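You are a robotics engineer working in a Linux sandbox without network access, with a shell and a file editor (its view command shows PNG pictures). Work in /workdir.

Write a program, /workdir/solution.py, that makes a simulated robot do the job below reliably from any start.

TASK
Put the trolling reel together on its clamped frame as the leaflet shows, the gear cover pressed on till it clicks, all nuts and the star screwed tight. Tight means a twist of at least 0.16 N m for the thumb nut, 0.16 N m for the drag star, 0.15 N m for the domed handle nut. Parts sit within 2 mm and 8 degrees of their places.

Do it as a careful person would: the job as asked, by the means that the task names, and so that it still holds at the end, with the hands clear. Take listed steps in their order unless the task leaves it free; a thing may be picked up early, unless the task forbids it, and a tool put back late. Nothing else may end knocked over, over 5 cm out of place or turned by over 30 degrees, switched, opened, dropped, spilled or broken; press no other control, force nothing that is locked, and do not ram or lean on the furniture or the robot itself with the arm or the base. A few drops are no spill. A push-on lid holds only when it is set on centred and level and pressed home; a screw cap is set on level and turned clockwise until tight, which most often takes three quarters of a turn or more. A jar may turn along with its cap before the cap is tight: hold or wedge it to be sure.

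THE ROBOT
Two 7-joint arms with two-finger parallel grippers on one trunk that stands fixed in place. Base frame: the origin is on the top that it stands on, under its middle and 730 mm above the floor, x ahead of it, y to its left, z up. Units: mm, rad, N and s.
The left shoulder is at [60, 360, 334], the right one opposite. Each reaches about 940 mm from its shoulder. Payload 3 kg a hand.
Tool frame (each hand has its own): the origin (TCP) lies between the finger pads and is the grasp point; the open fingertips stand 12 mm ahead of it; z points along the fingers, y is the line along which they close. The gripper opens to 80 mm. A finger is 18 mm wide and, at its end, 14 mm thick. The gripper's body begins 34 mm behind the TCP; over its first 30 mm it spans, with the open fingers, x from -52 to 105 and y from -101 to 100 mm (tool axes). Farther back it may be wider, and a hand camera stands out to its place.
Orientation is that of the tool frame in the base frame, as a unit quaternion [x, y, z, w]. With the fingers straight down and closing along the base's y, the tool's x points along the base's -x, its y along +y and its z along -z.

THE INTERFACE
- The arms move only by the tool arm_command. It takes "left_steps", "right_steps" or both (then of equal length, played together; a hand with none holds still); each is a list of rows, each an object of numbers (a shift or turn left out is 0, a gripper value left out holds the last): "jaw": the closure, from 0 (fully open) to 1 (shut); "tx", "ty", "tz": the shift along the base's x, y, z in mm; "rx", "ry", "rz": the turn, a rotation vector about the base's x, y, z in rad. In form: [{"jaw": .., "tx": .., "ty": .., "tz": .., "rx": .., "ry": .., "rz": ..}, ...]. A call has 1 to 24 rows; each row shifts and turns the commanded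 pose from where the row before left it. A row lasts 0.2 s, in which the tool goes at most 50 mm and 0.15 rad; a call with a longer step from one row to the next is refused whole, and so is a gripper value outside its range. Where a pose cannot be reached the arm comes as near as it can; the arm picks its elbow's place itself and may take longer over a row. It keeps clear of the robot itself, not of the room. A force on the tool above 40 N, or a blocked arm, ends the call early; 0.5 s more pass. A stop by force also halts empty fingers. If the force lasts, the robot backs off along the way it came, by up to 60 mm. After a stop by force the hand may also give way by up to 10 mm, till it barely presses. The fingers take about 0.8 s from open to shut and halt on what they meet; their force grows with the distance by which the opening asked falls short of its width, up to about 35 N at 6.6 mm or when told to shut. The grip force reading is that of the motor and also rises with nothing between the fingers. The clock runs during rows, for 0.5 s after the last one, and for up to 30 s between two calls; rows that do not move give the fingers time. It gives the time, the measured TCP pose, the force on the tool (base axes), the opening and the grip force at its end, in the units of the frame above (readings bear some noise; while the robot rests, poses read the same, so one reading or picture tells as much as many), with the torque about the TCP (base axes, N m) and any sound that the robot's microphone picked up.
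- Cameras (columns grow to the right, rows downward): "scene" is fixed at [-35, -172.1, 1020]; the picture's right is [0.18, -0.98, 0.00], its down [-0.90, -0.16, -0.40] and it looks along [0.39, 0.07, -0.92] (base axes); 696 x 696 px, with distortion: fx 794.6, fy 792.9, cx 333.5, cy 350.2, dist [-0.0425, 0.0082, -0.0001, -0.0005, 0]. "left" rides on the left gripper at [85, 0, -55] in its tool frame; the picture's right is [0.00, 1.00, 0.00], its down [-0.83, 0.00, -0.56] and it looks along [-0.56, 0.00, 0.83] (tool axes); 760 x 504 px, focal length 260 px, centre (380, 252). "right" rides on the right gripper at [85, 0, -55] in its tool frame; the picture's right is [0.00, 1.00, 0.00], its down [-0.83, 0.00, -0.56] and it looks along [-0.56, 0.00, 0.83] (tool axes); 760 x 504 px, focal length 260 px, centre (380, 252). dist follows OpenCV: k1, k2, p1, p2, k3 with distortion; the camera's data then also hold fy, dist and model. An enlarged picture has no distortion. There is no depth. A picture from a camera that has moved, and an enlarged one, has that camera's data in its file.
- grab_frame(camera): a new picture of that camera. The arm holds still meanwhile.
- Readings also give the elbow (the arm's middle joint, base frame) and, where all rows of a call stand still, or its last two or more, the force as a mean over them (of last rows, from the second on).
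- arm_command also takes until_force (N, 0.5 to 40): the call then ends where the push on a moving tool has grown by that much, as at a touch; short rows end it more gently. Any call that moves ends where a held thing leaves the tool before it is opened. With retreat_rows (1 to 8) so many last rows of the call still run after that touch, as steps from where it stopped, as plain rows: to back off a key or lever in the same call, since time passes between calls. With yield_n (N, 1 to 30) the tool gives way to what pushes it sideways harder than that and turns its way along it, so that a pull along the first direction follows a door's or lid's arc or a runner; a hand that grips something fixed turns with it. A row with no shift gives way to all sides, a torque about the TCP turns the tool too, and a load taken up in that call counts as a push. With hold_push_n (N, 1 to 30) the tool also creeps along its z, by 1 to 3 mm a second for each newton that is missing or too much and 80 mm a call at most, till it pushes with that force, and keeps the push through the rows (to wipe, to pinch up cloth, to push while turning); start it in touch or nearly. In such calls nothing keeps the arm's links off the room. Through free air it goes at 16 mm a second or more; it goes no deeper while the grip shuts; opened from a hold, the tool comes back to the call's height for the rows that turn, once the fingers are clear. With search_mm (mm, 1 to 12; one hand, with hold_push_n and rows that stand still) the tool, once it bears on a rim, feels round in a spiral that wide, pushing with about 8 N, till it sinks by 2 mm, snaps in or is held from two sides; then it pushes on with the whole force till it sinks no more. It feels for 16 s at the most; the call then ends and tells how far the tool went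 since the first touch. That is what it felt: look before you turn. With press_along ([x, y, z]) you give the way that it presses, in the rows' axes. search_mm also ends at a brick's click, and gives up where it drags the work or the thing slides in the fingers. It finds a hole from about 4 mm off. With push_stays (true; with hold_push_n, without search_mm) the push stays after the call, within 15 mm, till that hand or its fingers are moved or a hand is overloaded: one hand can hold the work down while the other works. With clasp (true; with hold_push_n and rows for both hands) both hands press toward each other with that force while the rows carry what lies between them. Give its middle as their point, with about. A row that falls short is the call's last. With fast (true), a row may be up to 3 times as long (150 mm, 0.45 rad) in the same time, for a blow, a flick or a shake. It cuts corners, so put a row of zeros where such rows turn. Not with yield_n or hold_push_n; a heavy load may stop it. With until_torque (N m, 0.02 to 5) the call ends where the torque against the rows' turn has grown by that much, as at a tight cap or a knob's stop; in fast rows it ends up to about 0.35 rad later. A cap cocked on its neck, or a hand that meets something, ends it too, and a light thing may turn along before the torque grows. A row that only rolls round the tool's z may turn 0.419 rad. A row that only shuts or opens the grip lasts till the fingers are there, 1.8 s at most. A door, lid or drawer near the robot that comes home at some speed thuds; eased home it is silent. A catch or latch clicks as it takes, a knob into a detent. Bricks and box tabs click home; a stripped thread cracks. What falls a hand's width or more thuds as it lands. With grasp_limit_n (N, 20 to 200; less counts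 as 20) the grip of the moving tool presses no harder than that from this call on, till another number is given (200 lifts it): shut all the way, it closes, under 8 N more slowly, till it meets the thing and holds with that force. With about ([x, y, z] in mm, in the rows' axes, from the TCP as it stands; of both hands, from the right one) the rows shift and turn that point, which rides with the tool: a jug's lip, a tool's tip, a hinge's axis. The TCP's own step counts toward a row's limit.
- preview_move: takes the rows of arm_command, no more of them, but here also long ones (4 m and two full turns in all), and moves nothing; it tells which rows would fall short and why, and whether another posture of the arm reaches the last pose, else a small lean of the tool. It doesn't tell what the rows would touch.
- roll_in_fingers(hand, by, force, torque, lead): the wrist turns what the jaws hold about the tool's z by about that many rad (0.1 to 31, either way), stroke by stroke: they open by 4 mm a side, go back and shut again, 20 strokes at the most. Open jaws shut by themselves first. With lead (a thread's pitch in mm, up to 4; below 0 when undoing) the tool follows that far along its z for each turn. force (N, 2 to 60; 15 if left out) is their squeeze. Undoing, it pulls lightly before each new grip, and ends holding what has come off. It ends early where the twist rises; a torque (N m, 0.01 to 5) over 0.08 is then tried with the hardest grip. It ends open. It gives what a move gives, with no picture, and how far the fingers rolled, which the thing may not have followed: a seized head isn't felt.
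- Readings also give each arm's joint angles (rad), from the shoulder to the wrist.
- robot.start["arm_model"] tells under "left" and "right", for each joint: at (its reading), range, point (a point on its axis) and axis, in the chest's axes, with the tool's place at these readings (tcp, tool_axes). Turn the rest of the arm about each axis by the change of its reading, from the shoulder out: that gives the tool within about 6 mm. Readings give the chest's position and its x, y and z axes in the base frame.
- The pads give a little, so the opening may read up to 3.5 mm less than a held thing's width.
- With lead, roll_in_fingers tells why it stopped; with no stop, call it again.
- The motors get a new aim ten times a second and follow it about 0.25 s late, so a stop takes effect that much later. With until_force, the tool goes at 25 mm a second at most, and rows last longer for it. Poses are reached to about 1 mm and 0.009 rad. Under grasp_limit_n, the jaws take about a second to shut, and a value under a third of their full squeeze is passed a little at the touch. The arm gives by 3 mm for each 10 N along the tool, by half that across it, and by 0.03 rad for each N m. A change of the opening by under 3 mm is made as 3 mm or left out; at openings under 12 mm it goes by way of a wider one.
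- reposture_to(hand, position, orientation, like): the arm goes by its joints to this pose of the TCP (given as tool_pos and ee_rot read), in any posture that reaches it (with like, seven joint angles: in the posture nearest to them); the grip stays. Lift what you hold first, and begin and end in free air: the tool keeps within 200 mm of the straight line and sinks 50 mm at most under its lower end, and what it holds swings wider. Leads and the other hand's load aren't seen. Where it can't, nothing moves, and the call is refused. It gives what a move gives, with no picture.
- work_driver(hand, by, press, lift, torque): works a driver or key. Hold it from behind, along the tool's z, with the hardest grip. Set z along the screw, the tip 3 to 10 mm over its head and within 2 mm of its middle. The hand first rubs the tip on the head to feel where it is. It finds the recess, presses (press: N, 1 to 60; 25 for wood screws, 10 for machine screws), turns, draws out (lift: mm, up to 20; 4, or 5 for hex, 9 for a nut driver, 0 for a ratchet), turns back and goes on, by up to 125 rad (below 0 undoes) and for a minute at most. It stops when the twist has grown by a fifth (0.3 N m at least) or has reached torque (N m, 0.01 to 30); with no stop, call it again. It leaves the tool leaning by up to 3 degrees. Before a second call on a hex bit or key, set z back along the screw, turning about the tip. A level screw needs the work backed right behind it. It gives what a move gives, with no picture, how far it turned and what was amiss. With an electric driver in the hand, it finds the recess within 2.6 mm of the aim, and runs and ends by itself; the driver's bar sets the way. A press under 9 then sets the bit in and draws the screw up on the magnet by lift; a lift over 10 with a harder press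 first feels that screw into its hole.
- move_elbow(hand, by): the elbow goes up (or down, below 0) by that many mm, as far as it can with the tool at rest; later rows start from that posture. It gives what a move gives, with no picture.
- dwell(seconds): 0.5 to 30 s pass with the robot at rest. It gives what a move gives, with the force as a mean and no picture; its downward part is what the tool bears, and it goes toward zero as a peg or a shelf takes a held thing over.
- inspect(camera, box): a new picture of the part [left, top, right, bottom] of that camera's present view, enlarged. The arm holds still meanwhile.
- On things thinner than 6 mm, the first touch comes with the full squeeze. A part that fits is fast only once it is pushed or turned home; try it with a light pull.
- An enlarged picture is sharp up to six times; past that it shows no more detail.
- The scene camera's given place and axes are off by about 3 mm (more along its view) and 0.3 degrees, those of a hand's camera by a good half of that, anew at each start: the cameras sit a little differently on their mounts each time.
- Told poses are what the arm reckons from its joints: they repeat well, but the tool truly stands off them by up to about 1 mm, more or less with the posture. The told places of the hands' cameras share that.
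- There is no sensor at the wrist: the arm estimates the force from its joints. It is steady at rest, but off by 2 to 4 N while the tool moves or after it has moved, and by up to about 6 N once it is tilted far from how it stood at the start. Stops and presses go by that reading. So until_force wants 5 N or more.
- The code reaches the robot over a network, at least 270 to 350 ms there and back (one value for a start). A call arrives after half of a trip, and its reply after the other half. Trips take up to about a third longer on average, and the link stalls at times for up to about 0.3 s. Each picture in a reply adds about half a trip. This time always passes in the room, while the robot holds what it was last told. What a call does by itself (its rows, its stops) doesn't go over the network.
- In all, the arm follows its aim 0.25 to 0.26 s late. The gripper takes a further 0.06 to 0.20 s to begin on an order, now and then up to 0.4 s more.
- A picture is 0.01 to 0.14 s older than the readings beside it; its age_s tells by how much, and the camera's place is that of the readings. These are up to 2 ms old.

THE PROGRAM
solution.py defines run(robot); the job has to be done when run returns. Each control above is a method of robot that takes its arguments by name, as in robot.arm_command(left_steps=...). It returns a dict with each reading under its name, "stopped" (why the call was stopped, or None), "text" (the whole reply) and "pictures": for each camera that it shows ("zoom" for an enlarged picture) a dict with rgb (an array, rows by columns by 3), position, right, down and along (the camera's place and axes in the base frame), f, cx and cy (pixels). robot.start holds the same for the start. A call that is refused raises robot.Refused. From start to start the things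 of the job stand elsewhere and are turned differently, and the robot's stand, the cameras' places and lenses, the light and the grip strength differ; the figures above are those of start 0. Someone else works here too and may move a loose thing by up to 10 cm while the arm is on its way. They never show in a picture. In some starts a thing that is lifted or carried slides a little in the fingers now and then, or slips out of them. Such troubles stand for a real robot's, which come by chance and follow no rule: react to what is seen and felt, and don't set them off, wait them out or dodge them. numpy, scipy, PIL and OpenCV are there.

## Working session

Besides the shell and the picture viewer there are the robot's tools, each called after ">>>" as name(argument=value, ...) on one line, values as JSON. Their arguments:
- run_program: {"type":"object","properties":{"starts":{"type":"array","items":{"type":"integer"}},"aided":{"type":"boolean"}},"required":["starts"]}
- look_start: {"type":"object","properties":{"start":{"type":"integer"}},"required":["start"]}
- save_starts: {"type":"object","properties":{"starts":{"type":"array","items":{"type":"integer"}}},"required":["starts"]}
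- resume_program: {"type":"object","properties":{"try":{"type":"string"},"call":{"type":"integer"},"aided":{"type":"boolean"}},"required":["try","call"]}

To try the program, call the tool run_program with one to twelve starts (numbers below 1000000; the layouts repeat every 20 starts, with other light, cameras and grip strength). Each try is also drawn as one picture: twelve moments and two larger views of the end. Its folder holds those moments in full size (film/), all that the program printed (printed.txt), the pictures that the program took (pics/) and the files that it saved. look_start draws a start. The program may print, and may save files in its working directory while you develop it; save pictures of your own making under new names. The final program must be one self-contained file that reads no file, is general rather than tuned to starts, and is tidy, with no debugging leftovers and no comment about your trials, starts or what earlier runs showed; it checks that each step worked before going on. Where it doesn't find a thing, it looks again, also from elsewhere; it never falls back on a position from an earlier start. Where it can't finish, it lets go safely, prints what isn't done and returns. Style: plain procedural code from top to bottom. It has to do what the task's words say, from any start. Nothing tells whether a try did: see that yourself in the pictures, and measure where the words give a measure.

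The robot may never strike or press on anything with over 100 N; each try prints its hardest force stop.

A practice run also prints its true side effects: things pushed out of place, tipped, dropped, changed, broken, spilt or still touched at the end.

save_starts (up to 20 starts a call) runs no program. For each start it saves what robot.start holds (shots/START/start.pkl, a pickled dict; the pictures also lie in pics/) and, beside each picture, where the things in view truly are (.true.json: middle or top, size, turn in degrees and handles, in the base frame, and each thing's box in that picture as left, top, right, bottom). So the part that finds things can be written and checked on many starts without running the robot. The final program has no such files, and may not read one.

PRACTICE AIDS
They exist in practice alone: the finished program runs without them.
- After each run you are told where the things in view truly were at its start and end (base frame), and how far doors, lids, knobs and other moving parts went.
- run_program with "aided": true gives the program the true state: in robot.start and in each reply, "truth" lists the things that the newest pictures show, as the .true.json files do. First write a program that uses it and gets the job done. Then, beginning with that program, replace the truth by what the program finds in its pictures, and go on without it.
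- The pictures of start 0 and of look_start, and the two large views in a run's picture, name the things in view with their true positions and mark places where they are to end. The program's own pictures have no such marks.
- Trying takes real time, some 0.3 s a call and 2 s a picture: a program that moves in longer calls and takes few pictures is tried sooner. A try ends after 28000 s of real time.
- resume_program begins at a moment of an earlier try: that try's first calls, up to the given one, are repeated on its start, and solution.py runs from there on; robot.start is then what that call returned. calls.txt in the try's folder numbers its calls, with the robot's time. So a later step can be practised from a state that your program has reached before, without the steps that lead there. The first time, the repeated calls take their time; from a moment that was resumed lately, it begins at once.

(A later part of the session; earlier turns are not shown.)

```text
dt 3.0 dq 0.27 err [ 0.3  0.2 -0.1] qerr 0.08
white spacer sleeve dt 3.3 dq 0.26 err [-1.  -0.2  0.2] qerr 0.13
dt 1.9 dq 0.22 err [ 0.   0.2 -0.4] qerr 0.03
main gear dt 4.6 dq 0.43 err [ 0.2  0.4 -0.7] qerr 0.03
dt 1.8 dq 0.17 err [0.4 0.6 0. ] qerr 0.06
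real 137.15437483787537

start 18: the program ran to its end; ended at 113 s after 79 calls; force stops 0; side effects: none; picture: runs/016_start18/film.png
truly, at the start (base frame, mm): reel pillar middle [415.0, 100.0, 36.0], turned -90.0 degrees; reel pillar middle [415.0, 165.0, 36.0], turned -90.0 degrees; reel foot middle [382.0, 252.0, 28.0], turned -11.0 degrees; wound reel spool middle [419.0, -317.0, 54.0], turned -89.0 degrees; reel head plate middle [437.0, -191.0, 43.0], turned -90.0 degrees; small pinion middle [97.0, 36.0, 7.0], turned 65.0 degrees; main gear middle [330.0, -347.0, 19.0], turned -90.0 degrees; black drag washer middle [350.0, 100.0, 19.0], turned -90.0 degrees; steel washer middle [289.0, 137.0, 9.0], turned -118.0 degrees; white spacer sleeve middle [202.0, -197.0, 16.0], turned -29.0 degrees; reel handle middle [220.0, -107.0, 23.0], turned -57.0 degrees; thumb nut middle [205.0, -4.0, 7.0], turned 32.0 degrees; thumb nut middle [153.0, 186.0, 7.0], turned 175.0 degrees; thumb nut middle [479.0, 21.0, 7.0], turned -129.0 degrees; gear cover middle [467.0, -50.0, 12.0], turned -84.0 degrees; drag star middle [330.0, -260.0, 19.0], turned -90.0 degrees
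truly, at the end (base frame, mm): reel pillar middle [415.0, 100.0, 36.0], turned -90.0 degrees; reel pillar middle [415.0, 165.0, 36.0], turned -90.0 degrees; reel foot middle [382.0, 252.0, 28.0], turned -11.0 degrees; wound reel spool middle [419.0, -317.0, 54.0], turned -89.0 degrees; reel head plate middle [437.0, -191.0, 43.0], turned -90.0 degrees; small pinion middle [97.0, 36.0, 7.0], turned 65.0 degrees; black drag washer middle [350.0, 100.0, 19.0], turned -90.0 degrees; steel washer middle [289.0, 137.0, 9.0], turned -118.0 degrees; white spacer sleeve middle [202.0, -197.0, 16.0], turned -29.0 degrees; reel handle middle [220.0, -107.0, 23.0], turned -57.0 degrees; thumb nut middle [205.0, -4.0, 7.0], turned 32.0 degrees; thumb nut middle [153.0, 186.0, 7.0], turned 175.0 degrees; thumb nut middle [479.0, 21.0, 7.0], turned -129.0 degrees; gear cover middle [467.0, -50.0, 12.0], turned -84.0 degrees; leaflet middle [621.0, -85.0, 133.0], turned -91.0 degrees; white mailer tuck flap middle [783.0, 165.0, 2.0], turned to -0.0 degrees (shut 90.0, open 0.0)
truly, parts that move: white mailer tuck flap turns from 90 (shut) to 0 (open) degrees: -0 at the start, -0 to -0 on the way, -0 at the end
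dt 3.0 dq 0.99 err [-0.2 -0.  -0.3] qerr 0.02
dt 3.1 dq 0.49 err [-0.1  0.2  0.3] qerr 0.01
dt 3.2 dq 0.65 err [-0.6  0.2 -0.9] qerr 0.09
dt 3.3 dq 0.41 err [ 0.2 -0.2 -0.1] qerr 0.03
dt 3.7 dq 0.78 err [-0.3 -0.3  0.3] qerr 0.06
dt 3.4 dq 0.58 err [-0.2 -0.3  0.3] qerr 0.00
dt 3.3 dq 0.60 err [ 0.3 -0.5 -0.2] qerr 0.04
dt 3.9 dq 0.36 err [-0.1 -1.2 -0.2] qerr 0.02
dt 3.9 dq 0.87 err [-0.2 -0.6 -0.4] qerr 0.01
dt 5.1 dq 1.67 err [ 0.2 -0.6 -0.2] qerr 0.06
dt 5.4 dq 2.60 err [ 0.1  0.2 -0.3] qerr 0.02
dt 2.1 dq 0.29 err [-0.1 -0.2 -0.4] qerr 0.01
dt 3.8 dq 1.57 err [ 0.4  0.2 -0.4] qerr 0.02
dt 3.8 dq 1.57 err [-0.5  0.5 -0.6] qerr 0.04
black drag washer dt 6.1 dq 0.39 err [ 0.1 -0.1  0.6] qerr 0.02
dt 2.0 dq 0.19 err [-0.3 -0.1  0.6] qerr 0.02
reel foot dt 2.7 dq 0.43 err [ 0.6  0.5 -0.1] qerr 0.01
dt 2.1 dq 0.26 err [ 0.1 -0.2  0. ] qerr 0.01
steel washer dt 4.4 dq 0.87 err [ 0.5 -0.2  0. ] qerr 0.02
dt 2.0 dq 0.20 err [ 0.1  0.1 -0.4] qerr 0.01
small pinion setback the arm cannot go there: it found no way there; nothing moved [97. 36. 75.] [ 1.48  0.16  0.    2.72  0.    0.26 -1.66]
dt 4.7 dq 0.71 err [ 0.  -0.1 -0.4] qerr 0.06
dt 2.0 dq 0.15 err [0.1 0.5 0.4] qerr 0.00
reel handle dt 3.8 dq 0.39 err [-0.4  0.9  0.3] qerr 0.02
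dt 2.0 dq 0.17 err [ 0.3  0.1 -0. ] qerr 0.02
white spacer sleeve dt 4.5 dq 0.23 err [-0.1  0.  -0.5] qerr 0.03
dt 2.0 dq 0.18 err [ 0.3  0.1 -0.1] qerr 0.03
drag star dt 4.6 dq 0.52 err [-0.6  0.3 -0.3] qerr 0.01
dt 4.5 dq 0.28 err [ 0.  -0.1  0.4] qerr 0.02
wound reel spool dt 2.3 dq 0.37 err [-0.2  0.3  0.3] qerr 0.10
dt 1.9 dq 0.19 err [0.1 0.1 0.1] qerr 0.09
gear cover dt 3.8 dq 0.48 err [-0.4 -0.7 -0.1] qerr 0.02
dt 1.9 dq 0.18 err [ 0.4 -0.4  0.4] qerr 0.03
real 151.85928535461426

start 19: the program ran to its end; ended at 101 s after 70 calls; force stops 0; side effects: none; picture: runs/016_start19/film.png
truly, at the start (base frame, mm): reel pillar middle [415.0, 100.0, 36.0], turned -90.0 degrees; reel pillar middle [415.0, 165.0, 36.0], turned -90.0 degrees; reel foot middle [445.0, 193.0, 36.0], turned -92.0 degrees; wound reel spool middle [237.0, -114.0, 51.0], turned 173.0 degrees; reel head plate middle [451.0, -186.0, 43.0], turned -91.0 degrees; small pinion middle [42.0, 106.0, 7.0], turned -151.0 degrees; main gear middle [330.0, -347.0, 19.0], turned -90.0 degrees; black drag washer middle [350.0, 100.0, 19.0], turned -90.0 degrees; steel washer middle [326.0, 170.0, 9.0], turned -100.0 degrees; white spacer sleeve middle [176.0, -288.0, 7.0], turned -87.0 degrees; reel handle middle [137.0, -193.0, 15.0], turned 48.0 degrees; thumb nut middle [258.0, 125.0, 15.0], turned 9.0 degrees; thumb nut middle [469.0, 121.0, 15.0], turned 159.0 degrees; thumb nut middle [172.0, 56.0, 7.0], turned -124.0 degrees; gear cover middle [121.0, -55.0, 12.0], turned 37.0 degrees; drag star middle [330.0, -260.0, 19.0], turned -90.0 degrees
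truly, at the end (base frame, mm): reel pillar middle [415.0, 100.0, 36.0], turned -90.0 degrees; reel pillar middle [415.0, 165.0, 36.0], turned -90.0 degrees; reel foot middle [445.0, 193.0, 36.0], turned -92.0 degrees; wound reel spool middle [237.0, -114.0, 51.0], turned 173.0 degrees; reel head plate middle [451.0, -186.0, 43.0], turned -91.0 degrees; small pinion middle [42.0, 106.0, 7.0], turned -151.0 degrees; black drag washer middle [350.0, 100.0, 19.0], turned -90.0 degrees; steel washer middle [326.0, 170.0, 9.0], turned -100.0 degrees; white spacer sleeve middle [176.0, -288.0, 7.0], turned -87.0 degrees; reel handle middle [137.0, -193.0, 15.0], turned 48.0 degrees; thumb nut middle [258.0, 125.0, 15.0], turned 9.0 degrees; thumb nut middle [469.0, 121.0, 15.0], turned 159.0 degrees; thumb nut middle [172.0, 56.0, 7.0], turned -124.0 degrees; gear cover middle [121.0, -55.0, 12.0], turned 37.0 degrees; domed handle nut middle [221.0, -27.0, 9.0], turned 149.0 degrees; wire brush middle [370.0, -620.0, 170.0], turned -88.0 degrees
dt 2.9 dq 0.95 err [-0.5 -0.1 -0.2] qerr 0.02
dt 2.9 dq 0.50 err [-0.7  0.3  0.2] qerr 0.00
dt 3.1 dq 0.65 err [ 0.1  0.5 -0.4] qerr 0.08
dt 3.0 dq 0.41 err [-0.2 -0.3 -0.8] qerr 0.02
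dt 3.5 dq 0.78 err [ 0.1 -0.7  0.4] qerr 0.06
dt 3.2 dq 0.59 err [ 0.  -0.4  0.2] qerr 0.01
dt 3.3 dq 0.60 err [ 0.5 -0.3  0. ] qerr 0.03
dt 3.8 dq 0.37 err [-0.1 -1.5 -0.5] qerr 0.02
dt 3.8 dq 0.87 err [-0.2 -0.6  0.2] qerr 0.03
dt 5.0 dq 1.67 err [ 0.3  0.5 -0.3] qerr 0.07
dt 5.3 dq 2.60 err [ 0.3  0.2 -0.2] qerr 0.03
dt 1.9 dq 0.29 err [0.2 0.  0. ] qerr 0.02
dt 3.9 dq 1.58 err [-0.2  0.2 -0.1] qerr 0.03
dt 3.8 dq 1.57 err [ 0.3  0.  -0.3] qerr 0.04
wound reel spool dt 4.0 dq 0.25 err [ 0.   0.4 -0.5] qerr 0.02
dt 1.9 dq 0.19 err [-0.1  0.6 -0.2] qerr 0.05
reel head plate NO POSE
gear cover dt 4.0 dq 0.49 err [-0.3  0.8  0.2] qerr 0.04
dt 2.0 dq 0.26 err [-0.1  0.   0.2] qerr 0.04
reel handle NO POSE
small pinion dt 5.1 dq 0.53 err [ 1.   0.2 -0.2] qerr 0.00
NO POSE
black drag washer dt 5.7 dq 0.56 err [-0.5  0.  -0.6] qerr 0.03
dt 1.8 dq 0.20 err [ 0.1  0.2 -0.5] qerr 0.03
reel pillar dt 1.9 dq 0.11 err [ 0.9  0.  -0.5] qerr 0.01
dt 1.9 dq 0.22 err [-0.1 -0.1 -0.2] qerr 0.02
reel foot dt 2.0 dq 0.19 err [-0.1  0.3  0. ] qerr 0.03
dt 2.2 dq 0.29 err [0.2 0.1 0.8] qerr 0.03
main gear dt 6.6 dq 1.44 err [-0.3  0.3  0.5] qerr 0.03
dt 1.9 dq 0.15 err [-0.   0.1 -0.4] qerr 0.05
white spacer sleeve dt 4.7 dq 0.71 err [-0.3 -0.1 -0.3] qerr 0.03
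dt 1.9 dq 0.15 err [ 0.5  0.5 -0.6] qerr 0.01
real 138.07596611976624

start 12: the program ran to its end; ended at 103 s after 67 calls; force stops 0; side effects: none; picture: runs/016_start12/film.png
truly, at the start (base frame, mm): reel pillar middle [415.0, 100.0, 36.0], turned -90.0 degrees; reel pillar middle [415.0, 165.0, 36.0], turned -90.0 degrees; reel foot middle [447.0, 228.0, 28.0], turned -47.0 degrees; wound reel spool middle [427.0, -355.0, 54.0], turned -142.0 degrees; reel head plate middle [447.0, -205.0, 43.0], turned -93.0 degrees; small pinion middle [483.0, -39.0, 7.0], turned 130.0 degrees; main gear middle [330.0, -347.0, 19.0], turned -90.0 degrees; black drag washer middle [350.0, 100.0, 19.0], turned -90.0 degrees; steel washer middle [287.0, 133.0, 9.0], turned -114.0 degrees; white spacer sleeve middle [344.0, -148.0, 16.0], turned -1.0 degrees; reel handle middle [153.0, -106.0, 15.0], turned 76.0 degrees; thumb nut middle [371.0, 228.0, 7.0], turned -100.0 degrees; thumb nut middle [562.0, 178.0, 7.0], turned -44.0 degrees; thumb nut middle [101.0, 137.0, 7.0], turned 10.0 degrees; gear cover middle [54.0, -169.0, 12.0], turned -143.0 degrees; drag star middle [330.0, -260.0, 19.0], turned -90.0 degrees
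truly, at the end (base frame, mm): reel pillar middle [415.0, 100.0, 36.0], turned -90.0 degrees; reel pillar middle [415.0, 165.0, 36.0], turned -90.0 degrees; reel foot middle [447.0, 228.0, 28.0], turned -47.0 degrees; wound reel spool middle [427.0, -355.0, 54.0], turned -142.0 degrees; reel head plate middle [447.0, -205.0, 43.0], turned -93.0 degrees; small pinion middle [483.0, -39.0, 7.0], turned 130.0 degrees; main gear middle [330.0, -347.0, 19.0], turned -90.0 degrees; black drag washer middle [350.0, 100.0, 19.0], turned -90.0 degrees; steel washer middle [287.0, 133.0, 9.0], turned -114.0 degrees; white spacer sleeve middle [344.0, -148.0, 16.0], turned -1.0 degrees; reel handle middle [153.0, -106.0, 15.0], turned 76.0 degrees; thumb nut middle [371.0, 228.0, 7.0], turned -100.0 degrees; thumb nut middle [562.0, 178.0, 7.0], turned -44.0 degrees; thumb nut middle [101.0, 137.0, 7.0], turned 10.0 degrees; gear cover middle [54.0, -169.0, 12.0], turned -143.0 degrees; drag star middle [330.0, -260.0, 19.0], turned -90.0 degrees
dt 3.0 dq 0.95 err [-0.6  0.3 -0.4] qerr 0.02
dt 2.9 dq 0.50 err [ 0.1  0.3 -0.4] qerr 0.01
dt 3.3 dq 0.65 err [-0.4  0.2  0.1] qerr 0.09
dt 3.1 dq 0.41 err [ 0.2  0.3 -0.3] qerr 0.03
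dt 3.8 dq 0.78 err [ 0.  -0.9  0.2] qerr 0.05
dt 3.1 dq 0.58 err [-0.4 -0.3  0.1] qerr 0.01
dt 3.2 dq 0.60 err [ 0.1  0.1 -0.2] qerr 0.03
dt 4.0 dq 0.36 err [ 0.6 -0.6 -0.2] qerr 0.01
dt 4.0 dq 0.87 err [-0.1 -0.6 -0.9] qerr 0.03
dt 5.3 dq 1.67 err [ 0.1  0.1 -0.3] qerr 0.07
dt 5.4 dq 2.60 err [-0.2  0.2 -0.3] qerr 0.01
dt 2.1 dq 0.29 err [0.2 0.  0.2] qerr 0.00
dt 3.9 dq 1.57 err [ 0.1  0.1 -0.1] qerr 0.01
dt 3.9 dq 1.57 err [ 0.4  0.4 -0.2] qerr 0.03
black drag washer dt 6.4 dq 0.39 err [-0.1  0.6 -0.1] qerr 0.02
dt 1.9 dq 0.19 err [0.4 0.  0.1] qerr 0.03
reel pillar dt 2.2 dq 0.16 err [ 0.1 -0.4 -0.5] qerr 0.02
dt 2.1 dq 0.24 err [ 0.1 -0.5 -0.1] qerr 0.03
reel foot dt 2.0 dq 0.15 err [0.3 0.4 0.4] qerr 0.03
dt 2.2 dq 0.33 err [-0.1 -0.5 -0.7] qerr 0.03
steel washer dt 5.0 dq 1.02 err [0.2 0.5 0.8] qerr 0.04
dt 1.9 dq 0.15 err [-0.3  0.8 -0.1] qerr 0.07
gear cover dt 6.2 dq 0.83 err [0.2 1.1 0.1] qerr 0.02
dt 1.9 dq 0.19 err [ 0.5 -0.2  0.1] qerr 0.06
drag star dt 5.0 dq 0.65 err [-0.4 -0.1 -0.1] qerr 0.01
dt 2.1 dq 0.27 err [-0.1 -0.1  0.1] qerr 0.04
reel head plate NO POSE
wound reel spool dt 5.9 dq 1.13 err [-0.6  0.3  0.4] qerr 0.03
dt 2.3 dq 0.29 err [-0.1  0.2 -0.3] qerr 0.01
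main gear NO POSE
real 130.87053108215332
```

```bash
cd /workdir; ls; ls dev dev/src; cat dev/src/a_head.py
```

```text
dev
pics
runs
shots
solution.py
start0
v
dev:
e1.py
e2.py
e3.py
e4.py
e5.py
e6.py
e7.py
e8.py
lib0.py
lib1.py
lint.py
mock.py
mont.py
src
survey1.py
survey2.py
vt.py

dev/src:
a_head.py
d_arm.py
"""Puts the trolling reel together on its clamped frame, in the order of the leaflet.

Every part is found by laying the edges of its model over pictures from the hand's camera. A part that lies
badly is first stood upright on a free spot. Each part is looked at again before it is gripped, while it is held
and after it is put on. Lengths are in mm, angles in rad, poses are 4 x 4 matrices in the base frame.
"""
from itertools import product
from types import SimpleNamespace

import cv2
import numpy as np
from scipy.spatial.transform import Rotation

job = SimpleNamespace()  # what is known so far: readings, the frame's pose, the parts and the obstacle maps
DEG = np.pi / 180


class Setback(Exception):
    """A step did not work out."""


# ---------------------------------------------------------------------------------------------------- poses

def shift(x=0.0, y=0.0, z=0.0):
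    pose = np.eye(4)
    pose[:3, 3] = x, y, z
    return pose


def turn(x=0.0, y=0.0, z=0.0):
    """The pose of a turn by the rotation vector (x, y, z)."""
    pose = np.eye(4)
    pose[:3, :3] = cv2.Rodrigues(np.array([x, y, z], float))[0]
    return pose


def placed(pose, points):
    return np.asarray(points, float) @ pose[:3, :3].T + pose[:3, 3]


def inverse(pose):
    return np.linalg.inv(pose)


def difference(start, goal):
    """The shift and the rotation vector that lead from one pose to another."""
    return goal[:3, 3] - start[:3, 3], Rotation.from_matrix(goal[:3, :3] @ start[:3, :3].T).as_rotvec()


def norm(vectors):
    return np.linalg.norm(vectors, axis=-1)


def unit(vectors):
    return vectors / np.maximum(norm(vectors), 1e-9)[..., None]


def wrapped(angle, period=2 * np.pi):
    return (angle + period / 2) % period - period / 2


def grid(*axes):
    return np.stack(np.meshgrid(*axes, indexing="ij"), -1).reshape(-1, len(axes)).astype(float)


def downward(yaw, pitch=0.0):
    """The tool pointing down, pitched about its closing line. A pitch above zero lifts the camera's side."""
    return turn(z=yaw) @ turn(y=np.pi + pitch)
```

```bash
cd /workdir; cat dev/src/d_arm.py; cat dev/survey2.py
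```

```text
# ---------------------------------------------------------------------------------------------------- the arm

CAMERA = np.array([[0, -0.8266, -0.5628, 85], [1, 0, 0, 0], [0, -0.5628, 0.8266, -55], [0, 0, 0, 1]])
MARGINS = (2, 4, 8, 16)  # clearances that a pose is graded by
MAP_CORNER, MAP_CELL, MAP_SHAPE = np.array([-300, -1200]), 2.0, (650, 1200)


def call(name, **given):
    reply = getattr(job.robot, name)(**given)
    if "left_tool_pos" in reply:
        job.readings = reply
    return reply


def reading(name):
    return np.array(job.readings[f"{job.hand}_{name}"], float)


def tool():
    pose = shift(*reading("tool_pos"))
    pose[:3, :3] = Rotation.from_quat(reading("ee_rot")).as_matrix()
    return pose


def shoulder(hand):
    return np.add(job.arms[hand]["point"][0], job.chest)


def chain(joints):
    """For rows of joint angles: the joints' axes, points on them and the tool's poses."""
    arm = job.arms[job.hand]
    poses = np.tile(shift(*job.chest), (len(joints), 1, 1))
    axes, points = [], []
    for angles, axis, point in zip((joints - arm["at"]).T, unit(np.array(arm["axis"])), np.array(arm["point"])):
        axes.append(poses[:, :3, :3] @ axis)
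        points.append(poses[:, :3, :3] @ point + poses[:, :3, 3])
        step = np.tile(np.eye(4), (len(joints), 1, 1))
        step[:, :3, :3] = Rotation.from_rotvec(np.outer(angles, axis)).as_matrix()
        step[:, :3, 3] = point - step[:, :3, :3] @ point
        poses = poses @ step
    home = shift(*arm["tcp"])
    home[:3, :3] = np.transpose(arm["tool_axes"])
    return np.stack(axes, 1), np.stack(points, 1), poses @ home


def postures(poses):
    """Joint angles with the elbow up for tool poses, and whether they reach them with some travel to spare."""
    poses = np.reshape(poses, (-1, 4, 4))
    side = 1 if job.hand == "right" else -1
    wrist = poses[:, :3, 3] - 207 * poses[:, :3, 2] - shoulder(job.hand)
    bearing = np.arctan2(wrist[:, 1], wrist[:, 0])
    joints = np.tile([0, 0.1, 0, 2.1, 0, 0.9, 0], (len(poses), 1))
    joints[:, 0] = side * bearing
    joints[:, 6] = side * (bearing - np.arctan2(-poses[:, 0, 1], poses[:, 1, 1]))
    for _ in range(20):
        axes, points, reached = chain(joints)
        error = np.c_[(poses - reached)[:, :3, 3] / 300,
                      Rotation.from_matrix(poses[:, :3, :3] @ reached[:, :3, :3].transpose(0, 2, 1)).as_rotvec(),
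                      -joints[:, 2]]
        slopes = np.concatenate([np.cross(axes, reached[:, None, :3, 3] - points) / 300, axes,
                                 np.tile(np.eye(7)[:, 2:3], (len(poses), 1, 1))], 2)
        step = np.linalg.solve(slopes @ slopes.transpose(0, 2, 1) + 1e-3 * np.eye(7), slopes @ error[..., None])[..., 0]
        joints += step / np.maximum(1, np.abs(step).max(1, keepdims=True) / 0.5)
    low, high = np.transpose(job.arms[job.hand]["range"])
    middle = (low[6] + high[6]) / 2
    joints[:, 6] = middle + wrapped(joints[:, 6] - middle)
    inside = (joints > low + [0.1, 0.1, 0, 0.55, 1.0, 0.7, 0.08]) & (joints < high - [0.1, 0.1, 0, 0.1, 1.0, 0.1, 0.08])
    return joints, inside.all(1) & (norm(error) < 0.01)


def box_skin(low, high, spacing=6.0):
    points = grid(*[np.linspace(a, b, int(np.ceil((b - a) / spacing)) + 1) for a, b in zip(low, high)])
    return points[((points == low) | (points == high)).any(1)]


HAND_BOXES = [((-21, -101, -64), (21, 101, -34)), ((-32, -103, -104), (32, 103, -50)), ((-52, -22, -104), (-32, 22, -60)),
              ((32, -8, -92), (70, 8, -58)), ((66, -14, -80), (105, 14, -36))]
HAND_POINTS = np.vstack([box_skin(*box) for box in HAND_BOXES])


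def finger_boxes(opening):
    one = [((-9, 0, -8), (9, 14, 12)), ((-10.5, 5, -20), (10.5, 20, -8)), ((-10.5, 5, -34), (10.5, 27, -20))]
    return [np.sort((np.array(box, float) + [0, opening / 2, 0]) * [1, side, 1], 0) for box in one for side in (1, -1)]


def cells(points):
    index = np.rint((points[..., :2] - MAP_CORNER) / MAP_CELL).astype(int)
    return index[..., 0].clip(0, MAP_SHAPE[0] - 1), index[..., 1].clip(0, MAP_SHAPE[1] - 1)


def widened(heights, margin):
    size = 2 * round(margin / MAP_CELL) + 1
    return cv2.dilate(heights, cv2.getStructuringElement(cv2.MORPH_ELLIPSE, (size, size)))


def headroom(heights, poses, points):
    """How far the lowest of the points stays above the height map, for each pose."""
    world = points @ poses[:, :3, :3].transpose(0, 2, 1) + poses[:, None, :3, 3]
    return (world[..., 2] - heights[cells(world)]).min(1)


def clearance(poses, joints, opening, load=None):
    """The widest of MARGINS by which hand, arm and load pass all obstacles in each pose, or 0."""
    poses = np.reshape(poses, (-1, 4, 4))
    fingers = np.vstack([box_skin(*box, 4.0) for box in finger_boxes(opening)])
    points = chain(joints)[1]
    links = np.stack([poses[:, :3, 3] - reach * poses[:, :3, 2] for reach in (140, 210)]
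                     + [points[:, 3] + share * (points[:, 4] - points[:, 3]) for share in (0.25, 0.5, 0.75, 1)], 1)
    free = (links[..., 2] - job.link_map[cells(links)] > 70).all(1)
    grade = np.zeros(len(poses))
    for margin in MARGINS:
        for shape, above in ((fingers, -1 if margin < 16 else 8), (HAND_POINTS, min(margin, 8)), (load, min(margin, 8))):
            if shape is not None and free.any():
                free[free] = headroom(job.maps[margin], poses[free], shape) > above
        grade[free] = margin
    return grade


def rows_between(start, goal, pace=48.0, swing=0.145):
    move, spin = difference(start, goal)
    count = max(1, int(np.ceil(max(norm(move) / pace, norm(spin) / swing))))
    return [dict(zip(("tx", "ty", "tz", "rx", "ry", "rz"), np.r_[move, spin] / count)) for _ in range(count)]


def play(rows, **how):
    """Runs rows of any number. The reply is that of the last call; a stop ends them."""
    for first in range(0, len(rows), 24):
        reply = call("arm_command", **{job.hand + "_steps": rows[first:first + 24]}, **how)
        if reply["stopped"]:
            break
    return reply


def move_to(goal, **how):
    return play(rows_between(tool(), goal), **how)


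def corner(pose, joints, height):
    """A pose in reach at the height over the given one, and its posture. Near the shoulder it lies farther out."""
    if pose[2, 3] >= height:
        return pose, joints
    outward = unit((pose[:3, 3] - shoulder(job.hand)) * [1, 1, 0])
    poses = [shift(*(out * outward + [0, 0, height - pose[2, 3]])) @ pose for out in (0, 15, 30, 50, 80, -20, -50)]
    found, reached = postures(poses)
    reached &= np.abs(found[:, 6] - joints[6]) < 2
    return (poses[reached.argmax()], found[reached.argmax()]) if reached.any() else (pose, joints)


def route(start, goal, opening, load):
    """The lowest clear way up, across by the joints and down: its two corners and the posture at the second."""
    first, last = reading("joint angles"), postures(goal)[0][0]
    for margin, height in product((16, 4), (0, 70, 110, 150, 190, 230, 280, 340, 400)):
        (lifted, second), (above, third) = corner(start, first, height), corner(goal, last, height)
        sweep = np.vstack([np.linspace(first, second, 20), np.linspace(third, last, 20),
                           np.linspace(second, third, 8 + int(40 * np.abs(third - second).max()))])
        poses = np.vstack([np.linspace(start, lifted, 20), np.linspace(above, goal, 20), chain(sweep[40:])[2]])
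        aside = [norm(poses[:, :2, 3] - end[:2, 3]) + 100 * norm(poses[:, :3, 0] - end[:3, 0]) for end in (start, goal)]
        needed = np.select([aside[0] < 5, np.minimum(*aside) < 30], [0, 2], margin)
        if (clearance(poses, sweep, opening, load) >= needed).all():
            return lifted, above, third
    raise Setback("there is no clear way for the hand")


def checked(reply):
    if reply["stopped"]:
        raise Setback("the hand was stopped on its way")


def travel(goal, opening=None, load=None):
    """Takes the tool to a pose by a clear way. The fingers go to the opening as it sets off."""
    start = tool()
    lifted, above, joints = route(start, goal, max(opening or 0, reading("grip_width")), load)
    rows = rows_between(start, lifted) if lifted[2, 3] > start[2, 3] else []
    if opening is not None and abs(opening - reading("grip_width")) > 2:
        rows.append({"tz": 1.0, "jaw": 1 - opening / 80})
    if rows:
        checked(play(rows))
    try:
        checked(call("reposture_to", hand=job.hand, position=above[:3, 3], like=joints,
                     orientation=Rotation.from_matrix(above[:3, :3]).as_quat()))
    except job.robot.Refused as reason:
        raise Setback(f"the arm cannot go there: {reason}") from None
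    if above[2, 3] > goal[2, 3]:
        checked(move_to(goal))


def fixtures():
    H=np.zeros(MAP_SHAPE,np.float32)
    X,Y=np.meshgrid(MAP_CORNER[0]+MAP_CELL*np.arange(MAP_SHAPE[0]),MAP_CORNER[1]+MAP_CELL*np.arange(MAP_SHAPE[1]),indexing='ij')
    x,y=X-job.frame[0,3],Y-job.frame[1,3]
    H[(x>-400)&(x<300)&(y>-360)&(y<600)]=60
    H[np.hypot(x,y)<60]=105
    for t in job.robot.start['truth']:
        if 'spool' in t['name'] or 'plate' in t['name']: H[np.hypot(X-t['centre'][0],Y-t['centre'][1])<50]=105
    H=np.maximum(H,np.where((x>183)&(y<150)&(y>-276),np.minimum((x-183)*1.73,275),0))
    H=np.maximum(H,np.where((x>183)&(y>440),np.minimum((x-183)*1.73,275),0))
    H[(x>-15)&(y<-400)]=170
    H[(X<72)&(abs(Y)<50)]=110
    H[(X<-10)&(abs(Y)<30)]=900
    H[np.hypot(X-60,Y-360)<110]=700
    H=H.astype(np.float32)
    job.link_map=widened(H,70)
    H[np.hypot(X-60,Y+360)<75]=420
    job.maps={m:widened(H,m) for m in MARGINS}
def project(cam,P):
    d=placed(inverse(cam),P);return 259.6*d[...,:2]/d[...,2:]+[380,252]
def snap(P):
    u=project(tool()@CAMERA,P);lo,hi=u.min(0),u.max(0);c=(lo+hi)/2;s=np.maximum((hi-lo)/2,[63,42])
    lo,hi=np.maximum(c-s,0),np.minimum(c+s,[760,504])
    job.robot.inspect(camera='right',box=[int(v) for v in (*lo,*hi)])
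def best(opts,opening,margin=16):
    P=np.array([o[0] for o in opts]);q,ok=postures(P)
    cost=np.array([o[1] for o in opts])+np.abs(q-reading('joint angles')).max(1)
    ok[ok]=clearance(P[ok],q[ok],opening)>=margin
    for i in np.argsort(np.where(ok,cost,99))[:4]:
        if not ok[i]: break
        try:
            t=job.readings['clock'];dq=np.abs(q[i]-reading('joint angles')).max();travel(P[i],opening)
            print('dt %.1f dq %.2f'%(job.readings['clock']-t,dq),'err',np.round(difference(P[i],tool())[0],1),'qerr %.2f'%np.abs(reading('joint angles')-q[i]).max());return P[i]
        except Setback as e: print('setback',e,np.round(P[i][:3,3]),np.round(q[i],2))
    print('NO POSE')
def run(robot):
    import time
    job.robot=robot;job.readings=robot.start;job.arms=robot.start['arm_model'];job.chest=np.array(robot.start['chest position'])
    T=robot.start['truth']
    g=[t for t in T if t['name']=='main gear'] or [t for t in T if t['name']=='black drag washer']
    fy=g[0]['centre'][1]+(322 if g[0]['name']=='main gear' else -125)
    job.frame=shift(340,fy,0);fixtures()
    t0=time.time()
    job.hand='left';m=job.maps,job.link_map;job.maps={k:0*m[1] for k in MARGINS};job.link_map=0*m[1]
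    travel(shift(300,640,400)@downward(60*DEG));job.maps,job.link_map=m
    job.hand='right'
    for ix,x in enumerate((110,300,490)):
        for y in (-250,0,250)[::1 if ix%2==0 else -1]:
            opts=[]
            for dx in (0,40,80,120,160):
              for yaw in np.arange(0,360,15)*DEG:
                for pitch in (15,25,35,45):
                    R=downward(yaw,pitch*DEG)
                    c=np.array([x,fy+y,330.]);out=unit((c-shoulder('right'))*[1,1,0]);r=norm((c-shoulder('right'))[:2])
                    c=c+dx*(out*(1 if r<450 else -1) if x>200 or r<300 else np.array([.8,-.6,0]))
                    opts.append((shift(*(c-placed(R,CAMERA[:3,3])))@R,dx/40+abs(pitch-15)/20+.6*abs(np.sin(yaw))))
            best(opts,80)
            u=project(tool()@CAMERA,[x,fy+y,0]);u=np.clip(u,[210,140],[550,364])
            robot.inspect(camera='right',box=[int(u[0]-210),int(u[1]-140),int(u[0]+210),int(u[1]+140)])
    for z,yaws in ((240,(0,150)),(140,(150,60,-30))):
        for yaw in yaws:
            c=np.array([280,fy+360]);c=c*max(1,335/norm(c))+[60,-360];goal=shift(*c,z)@downward(yaw*DEG+np.arctan2(c[1]+360,c[0]-60))
            best([(goal,0)],80,4)
            snap(placed(job.frame,grid([-62,62],[-62,62],[30,103])))
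    seen={}
    for t in T+robot.grab_frame(camera='scene')['truth']: seen[t['name'],tuple(t['centre'])]=t
    kinds=[k for k in seen if k[0].startswith(('reel ','wound','small pin','main gear','black drag','steel w','white sp','thumb','gear cover','drag star','domed'))]
    rs=np.random.RandomState(int(abs(sum(k[1][0] for k in kinds))))
    kinds=[k for k in kinds if seen[k]['tilt']>3 or rs.rand()<.55]
    while kinds:
        k=min(kinds,key=lambda k:norm(np.array(k[1])-tool()[:3,3]));kinds.remove(k);t=seen[k];c=np.array(k[1],float);top=t['foot_top_z'][1]
        rad=max(t['size'])/2+12 if 'size' in t else 40
        opts=[]
        for yaw in np.arange(0,360,15)*DEG:
            for pitch in (0,15,30,45,55,-15,-30):
                R=downward(yaw,pitch*DEG);opts.append((shift(c[0],c[1],max(top+25,75))@R,abs(pitch)/8))
        print(k[0],end=' ');P=best(opts,60,4)
        if P is None: continue
        box=c+grid([-rad,rad],[-rad,rad],[-(top-c[2]),top-c[2]])
        snap(box)
        if best([(shift(z=dz)@P@shift(x=-55,z=-30),dz/30) for dz in (20,50,90)],60,4) is not None: snap(box)
    print('real',time.time()-t0)
```

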